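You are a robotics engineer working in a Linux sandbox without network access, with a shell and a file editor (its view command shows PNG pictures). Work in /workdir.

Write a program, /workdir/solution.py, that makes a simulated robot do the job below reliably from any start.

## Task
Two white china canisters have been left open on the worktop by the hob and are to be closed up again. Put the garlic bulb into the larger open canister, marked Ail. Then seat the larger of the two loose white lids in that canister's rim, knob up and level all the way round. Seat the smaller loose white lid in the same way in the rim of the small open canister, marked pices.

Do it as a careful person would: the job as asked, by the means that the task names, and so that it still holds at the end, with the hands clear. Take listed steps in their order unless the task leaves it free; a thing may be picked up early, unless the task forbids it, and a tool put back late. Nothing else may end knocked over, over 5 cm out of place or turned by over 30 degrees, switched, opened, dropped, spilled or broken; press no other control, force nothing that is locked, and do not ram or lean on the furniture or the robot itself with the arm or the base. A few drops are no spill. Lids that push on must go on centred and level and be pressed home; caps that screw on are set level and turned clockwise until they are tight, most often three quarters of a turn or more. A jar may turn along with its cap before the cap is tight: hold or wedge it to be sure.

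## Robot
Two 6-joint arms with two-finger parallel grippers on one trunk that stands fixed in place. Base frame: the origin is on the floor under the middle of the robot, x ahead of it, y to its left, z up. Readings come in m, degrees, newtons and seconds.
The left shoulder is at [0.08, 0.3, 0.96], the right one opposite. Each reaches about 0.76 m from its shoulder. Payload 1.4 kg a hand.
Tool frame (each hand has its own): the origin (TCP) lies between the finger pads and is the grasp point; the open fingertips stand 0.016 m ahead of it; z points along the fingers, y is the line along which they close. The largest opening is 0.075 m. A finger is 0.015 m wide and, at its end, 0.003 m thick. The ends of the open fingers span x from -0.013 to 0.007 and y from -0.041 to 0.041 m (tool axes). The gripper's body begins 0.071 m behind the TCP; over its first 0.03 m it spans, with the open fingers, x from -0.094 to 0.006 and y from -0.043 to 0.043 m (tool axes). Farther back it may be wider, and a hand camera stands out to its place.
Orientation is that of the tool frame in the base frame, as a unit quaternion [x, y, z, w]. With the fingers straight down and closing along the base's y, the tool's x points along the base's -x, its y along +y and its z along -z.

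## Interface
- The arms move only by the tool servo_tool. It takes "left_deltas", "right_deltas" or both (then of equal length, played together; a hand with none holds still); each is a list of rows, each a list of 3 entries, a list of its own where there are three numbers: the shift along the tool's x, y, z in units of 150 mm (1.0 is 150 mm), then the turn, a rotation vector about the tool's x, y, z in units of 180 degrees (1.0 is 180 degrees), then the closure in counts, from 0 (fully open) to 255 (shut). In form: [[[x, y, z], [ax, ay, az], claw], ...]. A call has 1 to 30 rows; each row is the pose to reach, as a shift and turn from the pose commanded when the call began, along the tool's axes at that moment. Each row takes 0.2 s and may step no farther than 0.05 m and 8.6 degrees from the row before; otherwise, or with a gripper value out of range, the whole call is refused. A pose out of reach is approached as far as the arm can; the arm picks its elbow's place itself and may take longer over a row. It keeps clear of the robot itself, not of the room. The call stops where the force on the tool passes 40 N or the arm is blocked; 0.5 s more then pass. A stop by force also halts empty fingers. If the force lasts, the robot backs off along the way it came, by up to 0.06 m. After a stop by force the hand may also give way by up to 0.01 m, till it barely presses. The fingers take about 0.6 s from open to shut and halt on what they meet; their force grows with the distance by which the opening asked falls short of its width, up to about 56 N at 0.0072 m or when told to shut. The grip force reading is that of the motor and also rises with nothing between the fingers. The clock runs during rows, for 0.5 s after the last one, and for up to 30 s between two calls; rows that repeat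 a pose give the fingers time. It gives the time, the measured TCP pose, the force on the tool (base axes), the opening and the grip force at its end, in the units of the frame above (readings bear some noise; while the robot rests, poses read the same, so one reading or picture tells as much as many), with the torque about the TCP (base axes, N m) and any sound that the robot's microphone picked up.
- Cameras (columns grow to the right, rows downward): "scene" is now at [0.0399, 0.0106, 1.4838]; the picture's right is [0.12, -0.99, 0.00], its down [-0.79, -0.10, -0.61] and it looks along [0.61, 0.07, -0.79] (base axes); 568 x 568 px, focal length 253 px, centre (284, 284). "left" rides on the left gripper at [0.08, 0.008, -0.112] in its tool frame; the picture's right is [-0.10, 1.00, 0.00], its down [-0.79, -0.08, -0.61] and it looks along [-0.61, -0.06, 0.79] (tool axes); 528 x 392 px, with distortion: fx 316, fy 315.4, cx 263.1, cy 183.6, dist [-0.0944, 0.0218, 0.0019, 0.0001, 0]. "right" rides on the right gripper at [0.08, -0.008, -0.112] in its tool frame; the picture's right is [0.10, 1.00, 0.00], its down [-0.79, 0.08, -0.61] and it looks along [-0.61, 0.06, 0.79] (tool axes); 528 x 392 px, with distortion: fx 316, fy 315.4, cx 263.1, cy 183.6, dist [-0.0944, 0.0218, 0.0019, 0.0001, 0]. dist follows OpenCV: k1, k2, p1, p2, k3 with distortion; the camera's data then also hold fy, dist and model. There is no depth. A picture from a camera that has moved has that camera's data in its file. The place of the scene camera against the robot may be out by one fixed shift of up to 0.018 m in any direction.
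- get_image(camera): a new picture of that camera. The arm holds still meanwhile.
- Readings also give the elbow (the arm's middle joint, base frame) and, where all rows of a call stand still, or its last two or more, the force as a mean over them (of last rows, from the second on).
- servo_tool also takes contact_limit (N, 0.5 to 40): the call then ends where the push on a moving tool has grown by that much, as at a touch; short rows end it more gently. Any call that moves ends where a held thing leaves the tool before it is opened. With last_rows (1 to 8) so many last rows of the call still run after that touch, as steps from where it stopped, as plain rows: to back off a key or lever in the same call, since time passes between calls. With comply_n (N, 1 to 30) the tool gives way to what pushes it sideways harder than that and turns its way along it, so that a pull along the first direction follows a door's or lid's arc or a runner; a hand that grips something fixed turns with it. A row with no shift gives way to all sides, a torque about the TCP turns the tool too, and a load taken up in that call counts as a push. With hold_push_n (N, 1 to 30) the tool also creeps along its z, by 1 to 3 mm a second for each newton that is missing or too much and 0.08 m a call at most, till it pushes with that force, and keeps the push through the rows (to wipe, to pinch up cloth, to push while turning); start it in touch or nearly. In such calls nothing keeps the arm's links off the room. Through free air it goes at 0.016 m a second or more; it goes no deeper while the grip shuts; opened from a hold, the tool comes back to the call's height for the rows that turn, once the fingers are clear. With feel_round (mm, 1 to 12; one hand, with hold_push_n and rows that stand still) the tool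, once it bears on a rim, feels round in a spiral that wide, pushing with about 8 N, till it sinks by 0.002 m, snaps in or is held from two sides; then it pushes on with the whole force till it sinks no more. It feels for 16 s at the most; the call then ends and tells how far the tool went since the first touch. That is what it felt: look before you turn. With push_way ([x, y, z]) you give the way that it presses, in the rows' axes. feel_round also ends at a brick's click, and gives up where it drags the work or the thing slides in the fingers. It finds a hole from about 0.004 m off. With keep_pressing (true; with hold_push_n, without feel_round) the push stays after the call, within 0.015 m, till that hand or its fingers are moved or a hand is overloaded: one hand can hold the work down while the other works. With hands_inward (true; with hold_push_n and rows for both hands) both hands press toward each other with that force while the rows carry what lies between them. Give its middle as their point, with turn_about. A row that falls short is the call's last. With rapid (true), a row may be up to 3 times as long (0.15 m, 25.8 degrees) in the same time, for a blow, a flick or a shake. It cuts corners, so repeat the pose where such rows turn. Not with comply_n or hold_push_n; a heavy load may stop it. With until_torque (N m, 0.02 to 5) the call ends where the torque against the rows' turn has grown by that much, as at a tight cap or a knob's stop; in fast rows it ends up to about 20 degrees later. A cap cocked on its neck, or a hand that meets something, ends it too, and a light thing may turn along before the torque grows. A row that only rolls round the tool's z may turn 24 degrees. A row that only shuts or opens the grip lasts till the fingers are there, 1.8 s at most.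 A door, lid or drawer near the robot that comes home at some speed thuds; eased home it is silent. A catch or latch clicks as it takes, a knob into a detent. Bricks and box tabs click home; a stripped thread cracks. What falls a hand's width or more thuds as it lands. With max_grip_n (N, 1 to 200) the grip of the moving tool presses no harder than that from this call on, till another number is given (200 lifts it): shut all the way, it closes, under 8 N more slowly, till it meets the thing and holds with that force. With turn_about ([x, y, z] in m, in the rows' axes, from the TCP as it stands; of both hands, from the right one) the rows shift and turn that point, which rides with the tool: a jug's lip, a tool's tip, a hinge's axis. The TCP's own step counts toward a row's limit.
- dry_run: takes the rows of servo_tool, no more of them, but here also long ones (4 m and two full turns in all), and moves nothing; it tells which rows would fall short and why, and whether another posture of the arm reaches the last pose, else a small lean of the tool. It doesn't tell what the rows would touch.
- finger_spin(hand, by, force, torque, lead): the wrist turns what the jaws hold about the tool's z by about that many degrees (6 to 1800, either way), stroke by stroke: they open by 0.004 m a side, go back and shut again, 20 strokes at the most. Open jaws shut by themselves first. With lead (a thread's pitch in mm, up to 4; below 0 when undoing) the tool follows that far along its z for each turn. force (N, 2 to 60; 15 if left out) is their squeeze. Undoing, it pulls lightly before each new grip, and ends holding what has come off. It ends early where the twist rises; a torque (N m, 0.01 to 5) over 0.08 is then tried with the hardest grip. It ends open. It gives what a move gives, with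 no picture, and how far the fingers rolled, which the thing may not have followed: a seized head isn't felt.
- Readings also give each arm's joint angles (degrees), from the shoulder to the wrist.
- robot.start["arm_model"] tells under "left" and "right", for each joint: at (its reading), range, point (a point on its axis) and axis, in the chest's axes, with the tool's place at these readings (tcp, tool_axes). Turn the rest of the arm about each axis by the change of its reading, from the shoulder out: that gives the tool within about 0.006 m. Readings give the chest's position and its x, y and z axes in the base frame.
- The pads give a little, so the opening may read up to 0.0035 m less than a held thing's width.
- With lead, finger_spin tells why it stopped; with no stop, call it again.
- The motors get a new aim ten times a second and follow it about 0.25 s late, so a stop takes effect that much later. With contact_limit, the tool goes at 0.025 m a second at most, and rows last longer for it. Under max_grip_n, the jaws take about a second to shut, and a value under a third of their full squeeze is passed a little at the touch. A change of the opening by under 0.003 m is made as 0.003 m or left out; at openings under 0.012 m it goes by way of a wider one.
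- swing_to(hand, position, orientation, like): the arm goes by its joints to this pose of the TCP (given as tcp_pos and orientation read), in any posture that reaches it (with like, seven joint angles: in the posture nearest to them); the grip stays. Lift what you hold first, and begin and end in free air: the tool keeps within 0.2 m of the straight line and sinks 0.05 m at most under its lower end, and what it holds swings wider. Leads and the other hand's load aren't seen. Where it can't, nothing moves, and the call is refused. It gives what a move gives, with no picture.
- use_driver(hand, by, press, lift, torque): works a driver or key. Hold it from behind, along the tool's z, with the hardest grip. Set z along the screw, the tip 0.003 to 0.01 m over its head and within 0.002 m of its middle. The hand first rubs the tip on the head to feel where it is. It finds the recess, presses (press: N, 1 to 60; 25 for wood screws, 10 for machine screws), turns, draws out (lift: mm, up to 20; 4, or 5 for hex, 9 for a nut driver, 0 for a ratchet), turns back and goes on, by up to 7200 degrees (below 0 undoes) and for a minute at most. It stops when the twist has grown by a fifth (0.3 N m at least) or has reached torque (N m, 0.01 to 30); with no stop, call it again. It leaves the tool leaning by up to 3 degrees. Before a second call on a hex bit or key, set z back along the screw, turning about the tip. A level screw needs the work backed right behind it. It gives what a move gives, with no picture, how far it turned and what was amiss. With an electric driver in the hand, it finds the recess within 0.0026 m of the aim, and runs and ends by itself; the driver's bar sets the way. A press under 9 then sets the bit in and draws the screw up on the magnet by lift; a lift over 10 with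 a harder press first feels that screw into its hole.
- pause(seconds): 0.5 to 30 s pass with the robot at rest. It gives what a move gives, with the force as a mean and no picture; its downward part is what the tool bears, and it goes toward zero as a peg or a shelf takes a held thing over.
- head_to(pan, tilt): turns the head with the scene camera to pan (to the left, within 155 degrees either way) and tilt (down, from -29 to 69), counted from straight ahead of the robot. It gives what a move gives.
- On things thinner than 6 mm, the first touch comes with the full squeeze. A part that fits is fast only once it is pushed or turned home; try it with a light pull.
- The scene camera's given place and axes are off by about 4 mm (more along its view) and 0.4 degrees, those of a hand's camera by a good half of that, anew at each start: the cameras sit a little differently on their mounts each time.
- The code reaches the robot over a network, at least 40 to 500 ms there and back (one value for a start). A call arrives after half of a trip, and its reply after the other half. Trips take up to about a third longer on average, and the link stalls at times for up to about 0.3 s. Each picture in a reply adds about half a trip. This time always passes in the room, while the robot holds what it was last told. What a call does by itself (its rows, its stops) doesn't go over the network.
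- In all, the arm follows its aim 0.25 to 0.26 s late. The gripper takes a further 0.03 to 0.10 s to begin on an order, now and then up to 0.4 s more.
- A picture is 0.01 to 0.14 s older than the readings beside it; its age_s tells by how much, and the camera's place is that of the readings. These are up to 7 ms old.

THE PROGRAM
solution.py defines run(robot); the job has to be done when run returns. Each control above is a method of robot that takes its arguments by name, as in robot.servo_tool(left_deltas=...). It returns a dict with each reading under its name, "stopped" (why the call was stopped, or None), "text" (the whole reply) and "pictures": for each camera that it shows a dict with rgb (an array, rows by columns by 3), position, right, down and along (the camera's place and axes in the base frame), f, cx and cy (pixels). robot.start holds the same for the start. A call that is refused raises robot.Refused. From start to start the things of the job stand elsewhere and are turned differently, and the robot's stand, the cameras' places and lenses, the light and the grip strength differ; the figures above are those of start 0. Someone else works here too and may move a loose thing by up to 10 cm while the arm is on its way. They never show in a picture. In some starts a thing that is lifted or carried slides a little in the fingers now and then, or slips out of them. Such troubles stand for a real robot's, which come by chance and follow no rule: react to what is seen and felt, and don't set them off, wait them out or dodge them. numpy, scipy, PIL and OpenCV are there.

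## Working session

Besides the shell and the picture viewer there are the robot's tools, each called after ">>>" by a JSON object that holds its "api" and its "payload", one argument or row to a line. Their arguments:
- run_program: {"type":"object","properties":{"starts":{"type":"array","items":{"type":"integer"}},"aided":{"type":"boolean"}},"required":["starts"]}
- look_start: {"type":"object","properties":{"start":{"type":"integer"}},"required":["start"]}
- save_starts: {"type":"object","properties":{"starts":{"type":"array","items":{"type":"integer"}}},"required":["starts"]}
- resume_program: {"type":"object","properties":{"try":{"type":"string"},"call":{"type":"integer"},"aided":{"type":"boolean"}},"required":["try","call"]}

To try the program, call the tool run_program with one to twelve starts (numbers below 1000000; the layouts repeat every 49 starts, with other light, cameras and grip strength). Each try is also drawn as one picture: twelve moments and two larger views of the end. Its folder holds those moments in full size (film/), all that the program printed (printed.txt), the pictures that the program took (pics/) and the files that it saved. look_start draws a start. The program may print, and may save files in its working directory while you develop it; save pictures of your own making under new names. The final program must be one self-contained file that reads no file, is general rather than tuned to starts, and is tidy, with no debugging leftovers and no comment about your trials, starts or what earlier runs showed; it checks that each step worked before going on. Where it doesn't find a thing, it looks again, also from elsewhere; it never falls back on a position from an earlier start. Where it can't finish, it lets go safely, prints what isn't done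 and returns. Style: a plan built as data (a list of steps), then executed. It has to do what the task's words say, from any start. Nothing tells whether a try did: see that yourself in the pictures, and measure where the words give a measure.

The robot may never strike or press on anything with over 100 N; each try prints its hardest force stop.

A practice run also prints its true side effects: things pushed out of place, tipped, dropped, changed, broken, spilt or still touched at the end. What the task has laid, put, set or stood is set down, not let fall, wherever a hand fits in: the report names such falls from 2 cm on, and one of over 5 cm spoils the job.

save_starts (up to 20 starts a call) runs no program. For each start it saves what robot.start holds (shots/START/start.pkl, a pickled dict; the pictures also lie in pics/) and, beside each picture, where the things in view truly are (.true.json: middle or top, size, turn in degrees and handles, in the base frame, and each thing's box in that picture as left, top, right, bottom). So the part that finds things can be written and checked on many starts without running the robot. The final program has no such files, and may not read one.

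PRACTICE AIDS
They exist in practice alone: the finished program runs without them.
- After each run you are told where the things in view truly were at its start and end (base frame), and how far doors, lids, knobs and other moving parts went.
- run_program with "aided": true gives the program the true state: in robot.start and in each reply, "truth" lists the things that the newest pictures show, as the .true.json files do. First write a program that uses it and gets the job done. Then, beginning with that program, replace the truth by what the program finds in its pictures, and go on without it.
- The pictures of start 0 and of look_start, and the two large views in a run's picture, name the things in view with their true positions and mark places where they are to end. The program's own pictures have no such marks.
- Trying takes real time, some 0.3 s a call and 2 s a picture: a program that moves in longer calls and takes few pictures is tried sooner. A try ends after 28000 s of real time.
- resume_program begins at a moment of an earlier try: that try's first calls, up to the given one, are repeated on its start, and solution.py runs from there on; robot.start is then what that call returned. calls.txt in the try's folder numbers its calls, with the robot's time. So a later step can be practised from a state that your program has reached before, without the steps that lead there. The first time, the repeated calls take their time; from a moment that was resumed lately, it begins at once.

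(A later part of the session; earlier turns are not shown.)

```bash
cd /workdir/dev; cat p8_job.py
```

```text
# ---------------------------------------------------------------- the robot at its work

# A grip holds the point at that height of a thing's axis at that spot of the tool's frame.
Grip = namedtuple("Grip", "height spot roll opening force widths cost")
GRIPS = {"lid": [Grip(0.029, (0, 0, 0.002), 0, 0.048, 25, (0.011, 0.028), 0)],
         "bulb": [Grip(0.019, (0, 0, 0.002), 0, 0.075, 14, (0.035, 0.068), 0),
                  Grip(0.020, (0, 0, 0.008), 0, 0.075, 14, (0.035, 0.068), 2)]}
# Rolled aside, the hand's camera clears the worktop at a flatter tilt, which reaches farther.
FAR_GRIPS = {"lid": [],
             "bulb": [Grip(height, (across, 0, 0.008), way * roll, opening, 14, (0.025, opening - 0.003), cost)
                      for height, across, roll, opening, cost in ((0.018, 0.006, 25, 0.068, 5), (0.016, 0.012, 40, 0.064, 7),
                                                                  (0.017, 0.014, 55, 0.062, 10))
                      for way in (-1, 1)]}
Carry = namedtuple("Carry", "cost hand grip way spot")
STAGING_COST = 5
HEAD_TURNS = ((-25, -8), (25, -8), (0, 0))
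ATTEMPTS = 8


class Job:
    def __init__(self, robot):
        self.robot = robot
        self.hands = [Hand(robot, side) for side in SIDE]
        self.things = make_things()
        self.stowed = []
        self.left_over = {}
        self.strictness = 0.004
        self.head = self.view = None

    def standing(self, *but):
        away = [hand.load for hand in self.hands] + list(but)
        return [t for t in self.things.values() if t.p is not None and t not in away]

    # -- seeing

    def survey(self, view=None, least=0.5):
        """Check all things in a picture, and seek those that aren't there; gives those not found."""
        if view is None:
            view = self.head = View(self.robot.get_image(camera="scene")["pictures"]["scene"])
        held = [hand.load for hand in self.hands if hand.load is not None]
        known = held + [t for t in self.standing() if t.raised or still_there(view, t, self.standing(t) + held)]
        wanted = [t for t in self.things.values() if t not in known + self.stowed]
        found = find_standing(view, wanted, known, least)
        return [t for t in wanted if t not in found]

    def other_views(self):
        """Pictures from elsewhere: with the head turned, then from each free hand held high."""
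        pan, tilt = self.robot.start["head pan, tilt"]
        for more_pan, more_tilt in HEAD_TURNS:
            self.robot.head_to(pan=pan + more_pan, tilt=tilt + more_tilt)
            yield None
        for hand in self.hands:
            if hand.load is None:
                self.travel(hand, *lookout_pose(hand.side))
                self.look(hand)
                self.park(hand)
                yield self.view

    def find(self, *needed):
        """Make sure of where these things stand, looking again from elsewhere if one isn't seen."""
        missing = [t for t in self.survey() if t in needed]
        views = self.other_views()
        while missing:
            view = next(views, False)
            if view is False:
                return missing
            missing = [t for t in self.survey(view) if t in missing]
        return []

    def find_load(self, hand, view):
        """Fit a held thing anew, as it may have slid or swung in the fingers."""
        thing, (_, R), free = hand.load, hand.pose, {hand.load: hand.load_leeway()}
        held = thing.at(hand.grip.height)
        rate_outlines(view, [thing], (), 4)
        if thing.kind == "bulb" and thing.match > 0.5:
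            return
        swung = [(held + S @ (thing.p - held) + depth * view.R[:, 2], S @ thing.R)
                 for S in (turn(math.radians(angle) * R[:, 1]) for angle in range(-28, 29, 7))
                 for depth in (-0.012, -0.006, 0, 0.006, 0.012)]
        fit_outlines(view, free)
        if thing.match < 0.75:
            fit_best(view, thing_starts(view, thing, (), swung, pixel_shifts(9, 54)), free)
        if thing.match > 0.55:
            hand.take(thing)
        hand.carry_along()

    def look(self, hand):
        """Fit the hand's camera and the things in its sight to a new picture; gives those that were seen."""
        view = self.view = hand.picture()
        hand.carry_along()
        if hand.load is not None:
            self.find_load(hand, view)
            view.cover([contour(view, body, 9)[2] for body in hand.load.bodies(view.p)], 4)
        things, doubt = self.standing(), hand.doubt
        before = poses_of(things)
        free = {t: leeway(0.005, 0.003, 4, 5) if t.raised else leeway(0.003, 0, 0, t.yaw_doubt * t.square) for t in things}
        camera = doubt * leeway(0.01, 0.01, 2.5, 2.5), hand.pose[0] + hand.pose[1] @ WRIST, view.p, view.R
        _, yaw_doubts = fit_best(view, camera_starts(view, things, doubt), free, (), camera)
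        seen = [t for t in things if t.match > 0.5 and t.shown > 0.05]
        for thing, pose in zip(things, before):
            if thing in seen:
                thing.yaw_doubt = max(1.0, yaw_doubts[thing])
            else:
                thing.p, thing.R = pose
        if seen:
            hand.learn(view)
            hand.carry_along()
        return seen

    def find_on_top(self, lid):
        """Seek a lid that lies askew on a canister, in the last picture from a hand."""
        view, others, pose = self.view, self.standing(lid), (lid.p, lid.R)
        ahead = view.R[:, 2] * (1, 1, 0) / norm(view.R[:2, 2])
        poses = [(lid.p + depth * ahead, turn(math.radians(lean) * axis) @ rot("z", lid.yaw + spin))
                 for depth in (-0.016, -0.008, 0, 0.008, 0.016) for spin in (-30, 0, 30)
                 for axis in (ahead, np.cross(UP, ahead)) for lean in (-12, 0, 12)]
        fit_best(view, thing_starts(view, lid, others, poses, pixel_shifts(45, 24)), {lid: leeway(0.005, 0.004, 6, 12)}, others)
        if lid.match < 0.5:
            lid.p, lid.R = pose
        return lid.match >= 0.5

    def see(self, hand, thing):
        if thing not in self.look(hand) and not (thing.raised and self.find_on_top(thing)):
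            if thing.raised:
                thing.p = None
            raise Trouble(f"the {hand.side} hand doesn't see the {thing.name} where it was")

    # -- moving

    def check_move(self, hand, stopped):
        hand.carry_along()
        if hand.load is not None and hand.opening < hand.grip.widths[0]:
            lost = self.release(hand)
            lost.p = None
            raise Trouble(f"the {lost.name} slipped out of the {hand.side} hand")
        if stopped and "out of reach" not in stopped and "held thing" not in stopped:
            raise Trouble(f"the {hand.side} hand {stopped}")

    def travel(self, hand, p, R):
        p, hand.lag = within_reach(hand, p, R), LAG.copy()
        for _ in range(2):
            stopped = hand.follow(find_route(hand, (p, R), self.standing()))
            self.check_move(hand, stopped)
            if not stopped:
                break

    def settle(self, hand, p, R, flat=0.002, high=0.004, tries=3):
        """Move straight to a pose, and again while it is missed by more than that sideways or in height."""
        p = within_reach(hand, p, R)
        for _ in range(tries):
            if not hand.is_at(p, flat, high) or angle_between(hand.pose[1], R) > 2.5:
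                self.check_move(hand, hand.nudge(p, R))

    def press(self, hand, p, R):
        """Move straight toward a pose that lies a little beyond touch."""
        self.check_move(hand, hand.nudge(within_reach(hand, p, R), R, learning=0.0))

    def home_in(self, hand, thing, goal, R, flat, high):
        """Move to the place that goal() gives, and look at the thing, till the picture agrees."""
        for _ in range(4):
            self.settle(hand, goal(), R, flat, high)
            self.see(hand, thing)
            if hand.is_at(goal(), 1.4 * flat, 1.4 * high):
                return
        if not hand.is_at(goal(), 3 * flat, 3 * high):
            raise Trouble(f"the {hand.side} hand doesn't get into place at the {thing.name}")

    def back_off(self, hand, lift=0.04, back=0.02):
        """Rise first, then draw back."""
        p, R = hand.pose
        behind = -rot("z", bearing(hand.side, p))[:, 0]
        marks = [hand.as_read(within_reach(hand, q, R), R) for q in (p + 0.6 * lift * UP, p + lift * UP + back * behind)]
        self.check_move(hand, hand.follow(straight(hand.read, marks[0], 0.006, 5) + straight(*marks, 0.012, 5)))

    def raise_hands(self):
        for hand in self.hands:
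            p, _ = hand.read
            path = straight(hand.read, (np.array([p[0] - 0.03, p[1], WORKTOP + 0.09]), aim(0, 5)), 0.025, 6)
            hand.follow(path + joint_path(hand.side, path[-1], home_pose(hand.side)))

    def park(self, hand):
        if not hand.parked:
            if hand.load is None:
                hand.closure = 0
            self.travel(hand, *home_pose(hand.side))

    def come_near(self, hand, thing, point, heading, tilt, roll=0):
        """Go to a pose short of a point, well clear of everything, and see the thing from there."""
        for other in self.hands:
            if other is not hand:
                self.park(other)
        poses, costs = [], []
        for back, lift, less in itertools.product((0.05, 0.08, 0.11, 0.14), (0.035, 0.05, 0.07, 0.09), (0, 8, 16, 24, 32)):
            p, R = point - back * rot("z", heading)[:, 0] + lift * UP, aim(heading, tilt - less, roll)
            sight = (R @ hand.mount[1]).T @ (thing.at(0.6 * thing.height) - p - R @ hand.mount[0])
            poses.append((p, R))
            costs.append(strain(hand, p, R) + max(0.0, -sight[1] / sight[2] - 0.25) * 25 + less / 16 + back * 12 + lift * 8)
        costs += np.maximum(0, 0.04 - np.minimum(*room(poses, laden_balls(hand), self.standing()))) * 400
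        if costs.min() == math.inf:
            raise Trouble(f"the {hand.side} hand can't get a view of the {thing.name}")
        self.travel(hand, *poses[costs.argmin()])
        self.see(hand, thing)

    # -- planning

    def takes(self, hand, thing, grip, point=None):
        point = thing.at(grip.height) if point is None else point
        others = [t for t in self.standing(thing) if norm(t.p[:2] - point[:2]) > 0.03]
        return ways(hand, point, others, grip) + (0, 0, grip.cost)

    def puts(self, hand, thing, grip, canister):
        point = canister.at(canister.height + (grip.height if thing.kind == "lid" else 0.015))
        return ways(hand, point, self.standing(thing, canister), grip)

    def free_spots(self, thing):
        """Bare places on the worktop, among the things, that both hands reach best."""
        x, y = np.meshgrid(np.arange(0.3, 0.76, 0.025), np.arange(-0.3, 0.36, 0.025))
        spots = np.c_[x.ravel(), y.ravel(), np.full(x.size, WORKTOP)]
        disc = lathe([(r, 0.0) for r in (0.01, thing.radius, thing.radius + 0.03)], 12, 2.0)
        bare = sample(wood_of(self.head), self.head.project(spots[:, None] + disc)).mean(1) > 0.96
        places = [t.p for t in self.things.values() if t.p is not None] + [hand.taken_from for hand in self.hands]
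        hull = cv2.convexHull(np.array([p[:2] for p in places if p is not None], np.float32))
        for k, spot in enumerate(spots):
            bare[k] &= cv2.pointPolygonTest(hull, spot[:2].tolist(), True) > -0.06
            bare[k] &= all(norm(spot[:2] - t.p[:2]) > 1.1 * (t.radius + thing.radius) + 0.02 for t in self.standing(thing))
        return sorted(spots[bare], key=lambda spot: max(norm(spot - arm_foot(side)) for side in SIDE))[:24]

    def plan_carry(self, thing, canister):
        """Which hand takes the thing, and how; by way of a spot on the worktop where that is much easier."""
        grips = GRIPS[thing.kind]
        takes = {(hand, grip): self.takes(hand, thing, grip) for hand in self.hands for grip in grips + FAR_GRIPS[thing.kind]}
        takes = {key: found for key, found in takes.items() if len(found)}
        puts = {hand: self.puts(hand, thing, grips[0], canister) for hand in self.hands}
        plans = [Carry(math.inf, None, None, None, None)]
        for hand, grip in takes:
            if grip in grips:
                cost, way = best_pair(thing, takes[hand, grip], puts[hand], canister.yaw - thing.yaw)
                plans.append(Carry(cost, hand, grip, way, None))
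        if min(plan.cost for plan in plans) > STAGING_COST + 3 and not thing.raised:
            first = sorted(takes, key=lambda key: takes[key][:, 2].min())[:2]
            for spot in self.free_spots(thing):
                there = {(hand, grip): self.takes(hand, thing, grip, spot + grip.height * UP)
                         for hand, grip in set(first) | {(hand, grips[0]) for hand in self.hands}}
                for yaw in range(0, 90, 15) if thing.square else (0,):
                    onward = min(best_pair(thing, there[hand, grips[0]], puts[hand], canister.yaw - yaw)[0]
                                 for hand in self.hands)
                    for hand, grip in first:
                        cost, way = best_pair(thing, takes[hand, grip], there[hand, grip], yaw - thing.yaw, level=True)
                        plans.append(Carry(cost + onward + STAGING_COST, hand, grip, way, (spot, yaw)))
        best = min(plans, key=lambda plan: plan.cost)
        if best.cost == math.inf:
            raise Trouble(f"no hand can bring the {thing.name} to the {canister.name}")
        return best

    def way_to_put(self, hand, options, yaw=0.0, level=False):
        """The best of these headings and tilts for the thing as it lies in the hand."""
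        if not len(options):
            raise Trouble(f"the {hand.side} hand can't reach where the {hand.load.name} goes")
        held = [aim(heading, tilt, hand.grip.roll) @ hand.load_pose[1] for heading, tilt, _ in options]
        lean = np.array([-math.degrees(math.asin(R[:, 2] @ rot("z", way[0])[:, 0])) for R, way in zip(held, options)])
        if hand.load.kind != "lid":
            k = np.argmin(options[:, 2] + level * np.abs(lean) / 4)
            return options[k, 0], options[k, 1]
        twist = wrap(np.array([yaw_of(R) for R in held]) - yaw, 90)
        k = np.argmin(options[:, 2] + misfit(-np.abs(lean) if level else lean, twist))
        return options[k, 0] - np.clip(twist[k], -3, 3), options[k, 1] - (lean[k] if abs(lean[k]) < 2.5 else 0)

    # -- handling

    def pick(self, thing, plan):
        hand, grip, (heading, tilt) = plan.hand, plan.grip, plan.way
        hand.closure = 0
        self.come_near(hand, thing, thing.at(grip.height), heading, tilt, grip.roll)
        options = self.takes(hand, thing, grip)
        if not len(options):
            raise Trouble(f"the {hand.side} hand doesn't reach the {thing.name} that way")
        heading, tilt, _ = options[np.argmin(options[:, 2] + np.abs(options[:, :2] - plan.way) @ (0.4, 0.4))]
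        R = aim(heading, tilt, grip.roll)

        def place():
            return thing.at(grip.height) - R @ grip.spot

        self.settle(hand, place() - 0.03 * R[:, 2] + 0.015 * UP, R, tries=1)
        self.see(hand, thing)
        if grip.opening < FULL_OPENING:
            hand.set_opening(grip.opening, rows=1)
        self.home_in(hand, thing, place, R, 0.002, 0.0025)
        hand.set_opening(0, rows=5, max_grip_n=grip.force)
        if not grip.widths[0] < hand.opening < grip.widths[1]:
            hand.set_opening(grip.opening)
            raise Trouble(f"the {hand.side} hand didn't get hold of the {thing.name}")
        hand.grip, hand.taken_from = grip, hand.taken_from if thing.raised else thing.p
        hand.take(thing)
        self.left_over.pop(thing, None)
        self.back_off(hand, back=0.005)
        self.look(hand)

    def release(self, hand):
        """Note that a hand no longer holds its load, and over which canister it was, if any."""
        thing, hand.load = hand.load, None
        for canister in self.standing(thing):
            if canister.kind == "canister" and thing.raised and norm((thing.p - canister.p)[:2]) < canister.radius + 0.02:
                self.left_over[thing] = canister
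        return thing

    def let_go(self, hand, opening):
        self.check_move(hand, hand.follow([hand.read]))
        self.release(hand)
        hand.set_opening(opening)

    def set_down(self, hand, spot, yaw):
        thing, grip = hand.load, hand.grip
        R = aim(*self.way_to_put(hand, self.takes(hand, thing, grip, spot + grip.height * UP), yaw, level=True), grip.roll)
        self.travel(hand, hand.bringing(spot + 0.04 * UP, R), R)
        self.look(hand)
        self.settle(hand, hand.bringing(spot + 0.01 * UP, R), R, 0.004, 0.004)
        self.look(hand)
        self.press(hand, hand.bringing(spot - 0.003 * UP, R), R)
        self.let_go(hand, grip.opening)
        thing.stand(*thing.p[:2], thing.yaw)
        self.back_off(hand, lift=0.05, back=0.04)
        self.park(hand)

    def put_back(self, hand):
        """Set a hand's load down where it came from, or else on the first bare spot that the hand reaches."""
        thing, grip = hand.load, hand.grip
        for spot in [hand.taken_from] + self.free_spots(thing):
            if spot is not None and all(norm((spot - t.p)[:2]) > t.radius + thing.radius + 0.01 for t in self.standing()):
                if len(self.takes(hand, thing, grip, spot + grip.height * UP)):
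                    return self.set_down(hand, spot, thing.yaw)
        raise Trouble(f"there is no place to set the {thing.name} down")

    def regroup(self):
        """Bring both hands clear of the things and out of the head's sight."""
        for hand in self.hands:
            if not hand.parked:
                if hand.load is None:
                    hand.set_opening(max(hand.opening, 0.05))
                self.back_off(hand)
                self.park(hand)

    def locate(self, thing, canister):
        """Find a thing and its canister; a thing that is nowhere else lies in or on the one it was left over."""
        missing = self.find(thing, canister)
        if missing == [thing] and thing in self.left_over:
            under = self.left_over.pop(thing)
            if thing.kind == "lid":
                thing.p, thing.R = under.at(under.height - PLUG_DEPTH), under.R
                return
            if under is canister:
                self.stowed.append(thing)
                return
        if missing:
            raise Trouble(f"the {missing[0].name} isn't to be seen")

    def fetch(self, thing, canister):
        """Get a thing into a hand that can bring it to the canister; gives that hand."""
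        for _ in range(3):
            hand = next((hand for hand in self.hands if hand.load is thing), None)
            if hand is None:
                plan = self.plan_carry(thing, canister)
                self.pick(thing, plan)
                if plan.spot is None:
                    return plan.hand
                self.set_down(plan.hand, *plan.spot)
            elif hand.grip in GRIPS[thing.kind] and len(self.puts(hand, thing, hand.grip, canister)):
                return hand
            else:
                self.put_back(hand)
            self.locate(thing, canister)
        raise Trouble(f"the {thing.name} didn't get to a hand that reaches the {canister.name}")

    def drop_in(self, thing, canister):
        """Lower a thing into a canister as far as the fingers go, let go, and see that it is nowhere outside."""
        hand = self.fetch(thing, canister)

        def over(above):
            return hand.bringing(canister.at(canister.height + above), R, hand.grip.height * UP)

        def way():
            return self.way_to_put(hand, self.puts(hand, thing, hand.grip, canister))

        self.come_near(hand, canister, canister.at(canister.height + 0.03), *way())
        R = aim(*way())
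        self.travel(hand, over(0.06), R)
        self.see(hand, canister)
        R = aim(*way())
        self.home_in(hand, canister, lambda: over(0.033), R, 0.003, 0.005)
        self.press(hand, over(0.008), R)
        if not hand.is_at(over(0.008), 0.01, 0.012):
            raise Trouble(f"the {thing.name} didn't get into the mouth of the {canister.name}")
        self.let_go(hand, min(FULL_OPENING, hand.opening + 0.012))
        thing.p = None
        self.back_off(hand, lift=0.05, back=0.01)
        self.park(hand)
        if thing not in self.survey(least=0.65):
            raise Trouble(f"the {thing.name} lies outside the {canister.name}")
        self.stowed.append(thing)

    def lay_on(self, hand, lid, canister):
        """Set a lid into a canister's rim; near edge first, and swinging level, where the arm's reach tilts it."""
        def edge_on(above):
            near = -lid.radius * rot("z", heading)[:, 0]
            edge = (hand.load_pose[1].T @ R.T @ near) * (1, 1, 0)
            return hand.bringing(canister.at(canister.height + above) + near, R, edge * lid.radius / norm(edge) + PLUG_DEPTH * UP)

        def seated(above):
            return hand.bringing(canister.at(canister.height - PLUG_DEPTH + KNOB_HEIGHT + above), R, KNOB_HEIGHT * UP)

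        def way():
            return self.way_to_put(hand, self.puts(hand, lid, hand.grip, canister), canister.yaw)

        self.come_near(hand, canister, canister.at(canister.height + 0.045), *way())
        heading, tilt = way()
        R = aim(heading, tilt)
        self.travel(hand, edge_on(0.04), R)
        self.see(hand, canister)
        heading, tilt = way()
        R = aim(heading, tilt)
        self.home_in(hand, canister, lambda: edge_on(0.017), R, 0.0015, 0.004)
        if lid.lean > 4:
            self.press(hand, edge_on(0.0), R)
            hand.set_opening(0, max_grip_n=4)
        self.press(hand, seated(-0.004), R)
        if not hand.is_at(seated(0), 0.002, 0.003):
            self.press(hand, seated(-0.004) + (seated(0) - hand.pose[0]).clip(-0.008, 0.008) * (0.5, 0.5, 1), R)
        self.let_go(hand, hand.grip.opening)
        lid.p, lid.R = canister.at(canister.height - PLUG_DEPTH), rot("z", lid.yaw)
        self.back_off(hand, lift=0.025, back=0.04)
        self.see(hand, lid)
        return heading, tilt

    def seat(self, lid, canister):
        """Put a lid on a canister, and see that it lies level in the rim."""
        hand = self.fetch(lid, canister)
        heading, tilt = self.lay_on(hand, lid, canister)
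        self.come_near(hand, lid, lid.at(KNOB_HEIGHT) - 0.03 * rot("z", heading)[:, 0], heading, min(tilt, 55))
        off, allowed = lid.p - canister.at(canister.height - PLUG_DEPTH), self.strictness
        if (max(norm(off[:2]), abs(off[2])) > allowed or lid.lean > 1000 * allowed
                or abs(wrap(lid.yaw - canister.yaw, 90)) > 3000 * allowed):
            self.strictness += 0.001
            raise Trouble(f"the {lid.name} isn't seated true")
        canister.close_with(lid)
        lid.p = None
        self.stowed.append(lid)
        self.park(hand)

    # -- steps

    def work_through(self, step):
        thing, canister = self.things[step.thing], self.things[step.canister]
        self.strictness = 0.004
        for _ in range(ATTEMPTS):
            try:
                self.regroup()
                self.locate(thing, canister)
                if thing not in self.stowed:
                    step.action(self, thing, canister)
            except (Trouble, self.robot.Refused) as trouble:
                print(f"{step.words}: {trouble}")
            if thing in self.stowed:
                return True
        return False

    def finish(self):
        """Set down whatever is still held, and bring the hands clear."""
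        for _ in range(3):
            try:
                self.regroup()
                for hand in self.hands:
                    if hand.load is not None:
                        self.put_back(hand)
                return
            except (Trouble, self.robot.Refused) as trouble:
                print(f"clearing away: {trouble}")


Step = namedtuple("Step", "words thing canister action")
PLAN = [Step("put the garlic into the large canister", "garlic", "large canister", Job.drop_in),
        Step("seat the large lid on the large canister", "large lid", "large canister", Job.seat),
        Step("seat the small lid on the small canister", "small lid", "small canister", Job.seat)]


def run(robot):
    job = Job(robot)
    job.raise_hands()
    for index, step in enumerate(PLAN):
        if not job.work_through(step):
            print("Not done:", "; ".join(left.words for left in PLAN[index:]))
            break
    job.finish()
```

```bash
cd /workdir/dev; cat p1_head.py p2_things.py p3_vision.py p4_scene.py
```

```text
"""Put the garlic into its canister and seat the lids on the two open canisters."""
import itertools
import math
from collections import namedtuple

import cv2
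import numpy as np
from scipy.linalg import block_diag
from scipy.spatial.transform import Rotation

WORKTOP = 0.9
UP = np.array([0.0, 0.0, 1.0])


class Trouble(Exception):
    """A step can't go on as it was planned."""


def rot(axis, degrees):
    c, s = math.cos(math.radians(degrees)), math.sin(math.radians(degrees))
    return np.array({"x": [[1, 0, 0], [0, c, -s], [0, s, c]],
                     "y": [[c, 0, s], [0, 1, 0], [-s, 0, c]],
                     "z": [[c, -s, 0], [s, c, 0], [0, 0, 1]]}[axis], float)


def turn(vector):
    return Rotation.from_rotvec(vector).as_matrix()


def turn_of(R):
    return Rotation.from_matrix(R).as_rotvec()


def angle_between(A, B):
    return math.degrees(math.acos(min(1.0, max(-1.0, (np.sum(A * B) - 1) / 2))))


def yaw_of(R):
    return math.degrees(math.atan2(R[1, 0] - R[0, 1], R[0, 0] + R[1, 1]))


def wrap(degrees, period):
    return (degrees + period / 2) % period - period / 2


def norm(v):
    return float(np.linalg.norm(v))


# ---------------------------------------------------------------- the things and their shapes

def lathe(profile, corners, power=3.0):
    """Corner points of a convex body with a rounded-square section; profile is (radius, height) pairs."""
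    t = np.arange(corners) * 2 * np.pi / corners
    ring = np.c_[np.cos(t), np.sin(t)]
    ring /= (np.sum(np.abs(ring) ** power, axis=1) ** (1 / power))[:, None]
    return np.concatenate([np.c_[ring * r, np.full(corners, z)] for r, z in profile])


PLUG_DEPTH = 0.006
KNOB_HEIGHT = 0.031


def lid_parts(radius, foot=0.0, power=3.0):
    dome = [(radius, PLUG_DEPTH), (radius, 0.0097), (0.6 * radius, 0.016), (0.0076, 0.02)]
    knob = [(0.0076, 0.02), (0.011, 0.0316), (0.0046, 0.0365)]
    return [lathe(profile, 20, power) + foot * UP for profile in (dome, knob)]


def barrel(radius, height, power=3.0):
    return lathe([(0.853 * radius, 0.0), (radius, 0.18 * height), (radius, 0.73 * height),
                  (0.857 * radius, height)], 28, power)


class Thing:
    """Convex parts that stand at p (the middle of the foot), turned by R."""

    def __init__(self, name, kind, radius, height, parts, mouth=None, plug=None):
        self.name, self.kind, self.radius, self.height = name, kind, radius, height
        self.parts, self.mouth, self.plug = parts, mouth, plug
        self.square = name != "salt canister" and kind != "bulb"
        self.p, self.R, self.yaw_doubt = None, np.eye(3), 5.0
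        self.match = self.shown = 0.0

    def stand(self, x, y, yaw=0.0):
        self.p, self.R = np.array([x, y, WORKTOP]), rot("z", yaw)

    def at(self, height):
        return self.p + height * self.R[:, 2]

    def bodies(self, eye):
        """The corners of the parts that make the outline from there; a lid's plug shows from below."""
        below = self.plug is not None and (eye - self.p) @ self.R[:, 2] < PLUG_DEPTH + 0.005
        return [self.p + part @ self.R.T for part in self.parts + [self.plug] * int(below)]

    def blocks(self):
        """Upright blocks (radius, top) that hold the thing."""
        return {"lid": [(self.radius, 0.012), (0.6 * self.radius, 0.019), (0.011, self.height)],
                "bulb": [(self.radius, 0.036), (0.008, self.height)]}.get(self.kind, [(self.radius, self.height)])

    def close_with(self, lid):
        self.parts = self.parts + [(lid.p - self.p + part @ lid.R.T) @ self.R for part in lid.parts]
        self.kind, self.mouth, self.height = "closed", None, self.height + lid.height - PLUG_DEPTH

    @property
    def raised(self):
        return self.p[2] > WORKTOP + 0.03

    @property
    def yaw(self):
        return yaw_of(self.R)

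    @property
    def lean(self):
        return math.degrees(math.acos(min(1.0, self.R[2, 2])))


def poses_of(movers):
    return [(mover.p, mover.R) for mover in movers]


def restore(movers, poses):
    for mover, pose in zip(movers, poses):
        mover.p, mover.R = pose


def make_things():
    def canister(name, radius, height):
        mouth = lathe([(0.853 * radius - 0.0043, height)], 28)
        return Thing(name, "canister", radius, height, [barrel(radius, height)], mouth)

    def lid(name, radius):
        plug = lathe([(0.68 * radius, 0.0), (0.68 * radius, PLUG_DEPTH)], 20)
        return Thing(name, "lid", radius, 0.037, lid_parts(radius), plug=plug)

    bulb = [(0.017, 0.0), (0.023, 0.003), (0.027, 0.009), (0.028, 0.015), (0.0255, 0.023), (0.019, 0.03),
            (0.008, 0.036)]
    stem = [(0.005, 0.036), (0.0035, 0.05)]
    things = [canister("large canister", 0.055, 0.11), canister("small canister", 0.038, 0.088),
              lid("large lid", 0.0484), lid("small lid", 0.0333),
              Thing("garlic", "bulb", 0.028, 0.051, [lathe(bulb, 20, 2.0), lathe(stem, 8, 2.0)]),
              Thing("salt canister", "closed", 0.05, 0.141,
                    [barrel(0.05, 0.11, 2.0)] + lid_parts(0.044, 0.11 - PLUG_DEPTH, 2.0))]
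    return {thing.name: thing for thing in things}


# ---------------------------------------------------------------- pictures and outlines

def sample(image, uv):
    uv = np.asarray(uv, np.float32)
    flat = uv.reshape(-1, 2)
    padded = np.zeros((len(flat) // 256 + 1, 256, 2), np.float32)
    padded.reshape(-1, 2)[:len(flat)] = flat
    out = cv2.remap(image, padded, None, cv2.INTER_LINEAR, borderMode=cv2.BORDER_REPLICATE)
    return out.reshape((-1,) + image.shape[2:])[:len(flat)].reshape(uv.shape[:-1] + image.shape[2:])


class View:
    """A picture with its camera's place p and axes R."""

    def __init__(self, picture):
        self.rgb = np.asarray(picture["rgb"], np.float32)
        self.p = np.array(picture["position"], float)
        u, _, vt = np.linalg.svd(np.array([picture["right"], picture["down"], picture["along"]], float).T)
        self.R = u @ vt
        self.f = np.array([picture["f"], picture.get("fy", picture["f"])], float)
        self.c = np.array([picture["cx"], picture["cy"]], float)
        self.k = np.array(picture.get("dist", np.zeros(5)), float)
        red, green, blue = np.moveaxis(self.rgb, 2, 0)
        white = 0.4 * blue + 130 * np.minimum(blue / 70, 1) * np.minimum((blue + 4) / (np.maximum(red, green) + 12), 1)
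        self.fine = cv2.GaussianBlur(np.dstack([self.rgb, white]), (0, 0), 0.7)
        self.soft = cv2.GaussianBlur(white, (0, 0), 1.5)
        self.pale = cv2.GaussianBlur((blue + 10) / (self.rgb.max(2) + 20), (0, 0), 0.7)
        self.open = np.zeros_like(red)
        self.open[3:-3, 3:-3] = 1

    def cover(self, polygons, margin):
        """Leave these parts of the picture out of all fits."""
        mask = np.zeros(self.open.shape, np.uint8)
        for polygon in polygons:
            cv2.fillPoly(mask, [np.round(polygon).astype(np.int32)], 1)
        self.open = self.open * (1 - cv2.dilate(mask, cv2.getStructuringElement(cv2.MORPH_ELLIPSE, (2 * margin + 1,) * 2)))

    def flat(self, points):
        q = (points - self.p) @ self.R
        return q[..., :2] / np.maximum(q[..., 2:], 0.01)

    def project(self, points):
        n, k = self.flat(points), self.k
        x, y = n[..., 0], n[..., 1]
        r2 = np.minimum(x * x + y * y, 2.5)
        gain = 1 + r2 * (k[0] + r2 * (k[1] + r2 * k[4]))
        return np.stack([x * gain + 2 * k[2] * x * y + k[3] * (r2 + 2 * x * x),
                         y * gain + k[2] * (r2 + 2 * y * y) + 2 * k[3] * x * y], -1) * self.f + self.c

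    def faces(self, thing):
        middle = thing.at(thing.height / 2)
        return (middle - self.p) @ self.R[:, 2] > 0.05 and np.abs(self.flat(middle)).max() < 1.3

    def slopes(self, points, normals):
        """Pixels along the normals for each metre that the points move."""
        moved = self.project(points[:, None] + 1e-4 * np.eye(3)) - self.project(points)[:, None]
        return np.sum(moved * normals[:, None], 2) / 1e-4


def contour(view, corners, spacing):
    """Points along a convex body's outline, their outward normals, and the outline in pixels."""
    order = cv2.convexHull((view.flat(corners) * 1000).astype(np.float32), returnPoints=False)[:, 0]
    loop = corners[order]
    polygon = view.project(loop)
    edges = np.roll(polygon, -1, 0) - polygon
    lengths = np.linalg.norm(edges, axis=1) + 1e-9
    ends = np.r_[0, np.cumsum(lengths)]
    steps = np.arange(spacing / 2, ends[-1], spacing)
    k = np.searchsorted(ends, steps) - 1
    share = ((steps - ends[k]) / lengths[k])[:, None]
    points = loop[k] * (1 - share) + np.roll(loop, -1, 0)[k] * share
    return points, np.c_[edges[k, 1], -edges[k, 0]] / lengths[k, None], polygon


def within(polygon, uv, margin):
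    edges = np.roll(polygon, -1, 0) - polygon
    outward = np.c_[edges[:, 1], -edges[:, 0]] / (np.linalg.norm(edges, axis=1)[:, None] + 1e-9)
    return np.max(uv @ outward.T - np.sum(polygon * outward, 1), 1) < margin


def outlines(view, things, others, spacing, masked=True):
    """For each thing its outline points in sight, their normals (from white to less white) and their share."""
    present = [t for t in list(things) + list(others) if view.faces(t)]
    shapes = {t: [contour(view, body, spacing) for body in t.bodies(view.p)] for t in present}
    found = {}
    for thing in (t for t in things if t in shapes):
        pieces, whole = [], 0
        curves = list(shapes[thing])
        if thing.mouth is not None and (view.p - thing.at(thing.height)) @ thing.R[:, 2] > 0.2 * norm(view.p - thing.p):
            curves.append(contour(view, thing.p + thing.mouth @ thing.R.T, spacing))
        for index, (points, normals, _) in enumerate(curves):
            is_mouth = index == len(shapes[thing])
            uv = view.project(points)
            keep = np.ones(len(uv), bool)
            for k, (_, _, polygon) in enumerate(shapes[thing]):
                if k != index and not is_mouth:
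                    keep &= ~within(polygon, uv, 0.5)
            whole += keep.sum()
            if masked:
                keep &= sample(view.open, uv) > 0.9
            for other in present:
                behind = norm(other.p - view.p) > norm(thing.p - view.p) + 0.03
                if other is not thing and not (is_mouth and behind):
                    for _, _, polygon in shapes[other]:
                        keep &= ~within(polygon, uv, 1.0)
            pieces.append((points[keep], -normals[keep] if is_mouth else normals[keep]))
        points, normals = (np.concatenate(x) for x in zip(*pieces))
        if len(points):
            found[thing] = points, normals, len(points) / whole
    return found


def off_white(step):
    """How much a step in colour looks like the edge of something white."""
    return np.maximum(step[..., 3], 0.2 * np.linalg.norm(step[..., :3], axis=-1))


def seek_edges(image, uv, normals, reach, measure=off_white, faint=4.0, strong=22.0):
    """How far along each normal the image's steepest step lies, and how plain that edge is (0 to 1)."""
    t = np.arange(-reach - 1.5, reach + 1.51, 0.5)
    profile = sample(image, uv[:, None] + t[None, :, None] * normals[:, None])
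    fall, t = measure(profile[:, :-4] - profile[:, 4:]), t[2:-2]
    peaks = np.zeros_like(fall)
    peaks[:, 1:-1] = (fall[:, 1:-1] >= fall[:, :-2]) & (fall[:, 1:-1] >= fall[:, 2:])
    merit = peaks * np.sqrt(np.maximum(fall, 0)) * np.exp(-0.5 * (t / reach) ** 2)
    k, i = merit.argmax(1).clip(1, len(t) - 2), np.arange(len(uv))
    a, b, c = fall[i, k - 1], fall[i, k], fall[i, k + 1]
    offset = t[k] + 0.5 * np.clip(0.5 * (a - c) / np.minimum(a - 2 * b + c, -1e-6), -1, 1)
    return offset, np.clip((b - faint) / (strong - faint), 0, 1) * peaks[i, k]


def leeway(shift, lift, lean, spin):
    """How a pose may be off, as columns of shift and turn: metres sideways and upward, degrees of lean and spin."""
    return np.diag(np.r_[shift, shift, lift, np.radians([lean, lean, spin])] + 1e-6)


def rate_outlines(view, things, others, spacing):
    """Note on each thing how much of its outline is in sight, and how much of that lies on an edge."""
    seen, good, count = outlines(view, things, others, spacing), 0.0, 20
    for thing in things:
        thing.match = thing.shown = 0.0
        if thing in seen:
            points, normals, thing.shown = seen[thing]
            offset, plain = seek_edges(view.fine, view.project(points), normals, 3.0)
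            near = 2.5 if thing.kind == "bulb" and spacing > 2 else 1.0
            thing.match = float(np.mean(np.minimum(2 * plain, 1) * np.exp(-0.5 * (offset / near) ** 2)))
            good, count = good + thing.match * len(points), count + len(points)
    return good / count


def fit_outlines(view, free, others=(), camera=None, reaches=(9, 7, 5, 4, 3, 2.5, 2.5), spacing=4):
    """Move the free things ({thing: leeway}) and the camera onto the picture's edges.

    camera, if it may move, is (leeway, the point that it turns about, its expected place and axes).
    Gives the merit of the fit and the doubt that is left about each thing's yaw.
    """
    things = list(free)
    give, pivot, p, R = camera or (leeway(0, 0, 0, 0), view.p, view.p, view.R)
    known = prior = block_diag(*[np.linalg.inv(modes @ modes.T) for modes in [give, *free.values()]])
    total = np.zeros(len(prior))
    total[:6] = np.r_[view.p + view.R @ R.T @ (pivot - p) - pivot, turn_of(view.R @ R.T)]
    pivot = pivot + total[:3]
    for reach in reaches:
        blocks = []
        for thing, (points, normals, _) in outlines(view, things, others, spacing).items():
            offset, plain = seek_edges(view.fine, view.project(points), normals, reach)
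            slope, at = view.slopes(points, normals), 6 + 6 * things.index(thing)
            rows = np.zeros((len(points), len(prior)))
            rows[:, :6] = -np.c_[slope, np.cross(points - pivot, slope)]
            rows[:, at:at + 6] = np.c_[slope, np.cross(points - thing.p, slope)]
            blocks.append((rows, offset, plain * (0.15 if thing.kind == "bulb" else 1.0)))
        if not blocks:
            break
        rows, offset, plain = (np.concatenate(x) for x in zip(*blocks))
        step = np.zeros(len(prior))
        for _ in range(4):
            weight = plain / (1 + ((offset - rows @ step) / (0.3 * reach)) ** 2) / max(1.0, 0.35 * reach) ** 2 / 3
            known = rows.T @ (rows * weight[:, None]) + prior
            step = np.linalg.solve(known, rows.T @ (weight * offset) - prior @ total)
        total += step
        spin = turn(step[3:6])
        view.p, view.R, pivot = pivot + spin @ (view.p - pivot) + step[:3], spin @ view.R, pivot + step[:3]
        for thing, own in zip(things, step[6:].reshape(-1, 6)):
            thing.p, thing.R = thing.p + own[:3], turn(own[3:]) @ thing.R
    merit = rate_outlines(view, things, others, spacing) - 0.004 * total @ prior @ total
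    return merit, dict(zip(things, np.degrees(np.sqrt(np.diag(np.linalg.inv(known))[11::6]))))


def fit_best(view, starts, free, others=(), camera=None):
    """Fit from each start (poses of the camera and the free things) and keep the best fit."""
    movers, fits = [view, *free], []
    for start in starts:
        restore(movers, start)
        fits.append((fit_outlines(view, free, others, camera), poses_of(movers)))
    result, poses = max(fits, key=lambda fit: fit[0][0])
    restore(movers, poses)
    rate_outlines(view, list(free), others, 4)
    return result


def pixel_shifts(across, down):
    return np.stack(np.meshgrid(*[3 * np.arange(-(n // 3), n // 3 + 1) for n in (across, down)]), -1).reshape(-1, 2)


def rate_shifts(view, things, others, shifts):
    """For each shift of the things' outlines in the picture, how well they fall on its edges."""
    seen = list(outlines(view, things, others, 9, masked=False).values())
    if not seen:
        return np.zeros(len(shifts))
    uv, normals = view.project(np.concatenate([s[0] for s in seen])), np.concatenate([s[1] for s in seen])
    near = np.all(np.abs(uv - view.c) < view.c + 20 + np.abs(shifts).max(0), 1)
    uv, normals = (uv[near] + shifts[:, None]).astype(np.float32), normals[near].astype(np.float32)
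    fall = np.clip((sample(view.soft, uv - 2 * normals) - sample(view.soft, uv + 2 * normals)) / 30, 0, 1)
    sight = sample(view.open, uv)
    return np.sum(fall * sight, 1) / (np.sum(sight, 1) + 15)


def camera_starts(view, things, doubt):
    """Starts for a fit: the camera as it is expected, and where a search lays the outlines best on the edges."""
    span = int(12 + 27 * doubt)
    shifts, p, R, hopes = pixel_shifts(span, span), view.p, view.R, []
    axes = rot("z", math.degrees(math.atan2(R[1, 2], R[0, 2])))
    steps = (-1, -0.5, 0, 0.5, 1) if doubt > 0.6 else (-1, 0, 1)
    for step in itertools.product(steps, (-1, 0, 1) if doubt > 0.6 else (0,), steps):
        view.p = p + 0.012 * doubt * axes @ step
        merit = rate_shifts(view, things, (), shifts)
        merit *= np.exp(-0.05 * (np.sum(shifts ** 2, 1) / span ** 2 + np.dot(step, step) / 2))
        across, down = shifts[merit.argmax()] / view.f
        hopes.append((merit.max(), (view.p, R @ turn([down, -across, 0]))))
    view.p, picked = p, []
    for _, pose in sorted(hopes, key=lambda hope: -hope[0]):
        if all(norm(pose[0] - other[0]) > 0.01 * doubt for other in picked):
            picked.append(pose)
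    return [[pose] + poses_of(things) for pose in [(p, R)] + picked[:5 if doubt > 0.3 else 2]]


def thing_starts(view, thing, others, poses, shifts):
    """Starts for a fit: the thing as it is expected, and the best of these poses, shifted in the picture."""
    expected, hopes = (thing.p, thing.R), []
    for thing.p, thing.R in poses:
        merit = rate_shifts(view, [thing], others, shifts)
        depth = (thing.p - view.p) @ view.R[:, 2]
        hopes.append((merit.max(), (thing.p + view.R[:, :2] @ (shifts[merit.argmax()] / view.f) * depth, thing.R)))
    hopes.sort(key=lambda hope: -hope[0])
    return [[(view.p, view.R), pose] for pose in [expected] + [pose for _, pose in hopes[:5]]]


# ---------------------------------------------------------------- finding things from the head

def likely_places(view, thing, count):
    """The places on the worktop where the picture looks most like this thing's white outline."""
    x, y = np.meshgrid(np.arange(0.22, 1.02, 0.008), np.arange(-0.52, 0.56, 0.008))
    feet = np.c_[x.ravel(), y.ravel(), np.full(x.size, WORKTOP)]
    middles = view.project(feet + 0.35 * thing.height * UP)
    bright = view.pale * np.minimum(view.rgb[..., 2] / 90, 1)
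    hopeful = np.flatnonzero((sample(cv2.blur(bright, (7, 7)), middles) > 0.55) & (sample(view.open, middles) > 0.9))
    t = np.arange(24) * np.pi / 12
    ways = np.c_[np.cos(t), np.sin(t)]
    soft = view.fine[..., 2] - 0.3 * view.fine[..., 0]
    score = np.zeros(x.size, np.float32)
    for yaw in (0, 30, 60):
        for cells in np.array_split(hopeful, len(hopeful) // 1000 + 1):
            def edge(corners):
                uv = view.project(feet[cells, None] + corners @ rot("z", yaw).T)
                rim = np.take_along_axis(uv, np.argmax(uv @ ways.T, 1)[..., None], 1)
                return np.concatenate([rim, (rim + np.roll(rim, 1, 1)) / 2], 1), np.r_[ways, ways + np.roll(ways, 1, 0)]
            rim, out = edge(np.concatenate(thing.parts[:2]) if thing.kind == "closed" else thing.parts[0])
            out = out / np.linalg.norm(out, axis=1)[:, None]
            value = np.clip((sample(soft, rim - 2 * out) - sample(soft, rim + 2 * out)) / 40, 0, 1).mean(1)
            inner = (rim + rim.mean(1, keepdims=True)) / 2
            value *= np.clip((sample(bright, inner).mean(1) - 0.5) / 0.25, 0, 1)
            if thing.mouth is not None:
                rim, _ = edge(thing.mouth)
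                value *= 0.6 + np.clip((sample(view.rgb[..., 0], rim + out) - sample(view.rgb[..., 0], rim - 2.5 * out))
                                       / 30, 0, 1).mean(1)
            score[cells] = np.maximum(score[cells], value)
    grid = score.reshape(x.shape)
    peaks = np.flatnonzero((grid >= cv2.dilate(grid, np.ones((5, 5)))) & (grid > 0.15))
    return feet[peaks[np.argsort(-score[peaks])][:count], :2]


def wood_of(view):
    red, green, blue = np.moveaxis(cv2.GaussianBlur(view.rgb, (0, 0), 0.8), 2, 0)
    return ((red > 90) & (blue < 0.8 * red) & (green > 0.55 * red) & (green < 1.03 * red)).astype(np.float32)


def appraise(view, wood, thing):
    """How well a fitted thing explains its patch: edges, a white inside, and worktop round its foot."""
    points, normals, _ = contour(view, thing.p + thing.parts[0] @ thing.R.T, 2)
    rim = view.project(points)
    inside = np.concatenate([rim.mean(0) + share * (rim - rim.mean(0)) for share in (0.3, 0.55, 0.8)])
    white = np.mean((sample(view.pale, inside) > 0.68) & (sample(view.rgb[..., 2], inside) > 70))
    low = points[:, 2] < thing.p[2] + 0.025
    footing = np.mean(sample(wood, rim[low] + 3.5 * normals[low]))
    return thing.match * white * min(1.0, 0.3 + 1.4 * footing)


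def fit_from_head(view, thing, others, place):
    """Fit a thing near a place, from several turns; gives the pose that matches best."""
    best = None
    for yaw in (0, 30, 60) if thing.square else (0,):
        thing.stand(*place, yaw)
        fit_outlines(view, {thing: leeway(0.02, 0, 0, 40 * thing.square)}, others,
                     reaches=(3, 2.5, 2, 2), spacing=1.5)
        if best is None or thing.match > best[0]:
            best = thing.match, thing.shown, thing.p, thing.R
    thing.match, thing.shown, thing.p, thing.R = best


def still_there(view, thing, others):
    """Whether the picture shows a thing about where it is thought to be."""
    pose = thing.p, thing.R
    fit_outlines(view, {thing: leeway(0.005, 0, 0, 0)}, others, reaches=(3, 2.5, 2), spacing=1.5)
    there = thing.match > 0.62 and thing.shown > 0.25 and norm(thing.p - pose[0]) < 0.009
    thing.p, thing.R = pose
    return there


def find_standing(view, wanted, known, least=0.5):
    """Find the wanted things on the worktop, each apart from those that are known; gives those found."""
    wood, found = wood_of(view), []
    rank = {"canister": 0, "closed": 1, "lid": 2, "bulb": 3}
    for thing in sorted(wanted, key=lambda t: (rank[t.kind], -t.radius)):
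        others, before, best = known + found, (thing.p, thing.R), (least, None, None)
        for place in likely_places(view, thing, 8):
            if thing.name != "salt canister" and min(norm(place - (0.08, 0.3 * side)) for side in (-1, 1)) > 0.85:
                continue
            if any(norm(place - other.p[:2]) < 0.6 * (thing.radius + other.radius) for other in others):
                continue
            fit_from_head(view, thing, others, place)
            merit = appraise(view, wood, thing) * min(1.0, thing.shown / 0.55)
            if merit > best[0]:
                best = merit, thing.p, thing.R
        thing.merit = best[0]
        thing.p, thing.R = before if best[1] is None else best[1:]
        if best[1] is not None:
            thing.yaw_doubt = 5.0
            found.append(thing)
    return found
```

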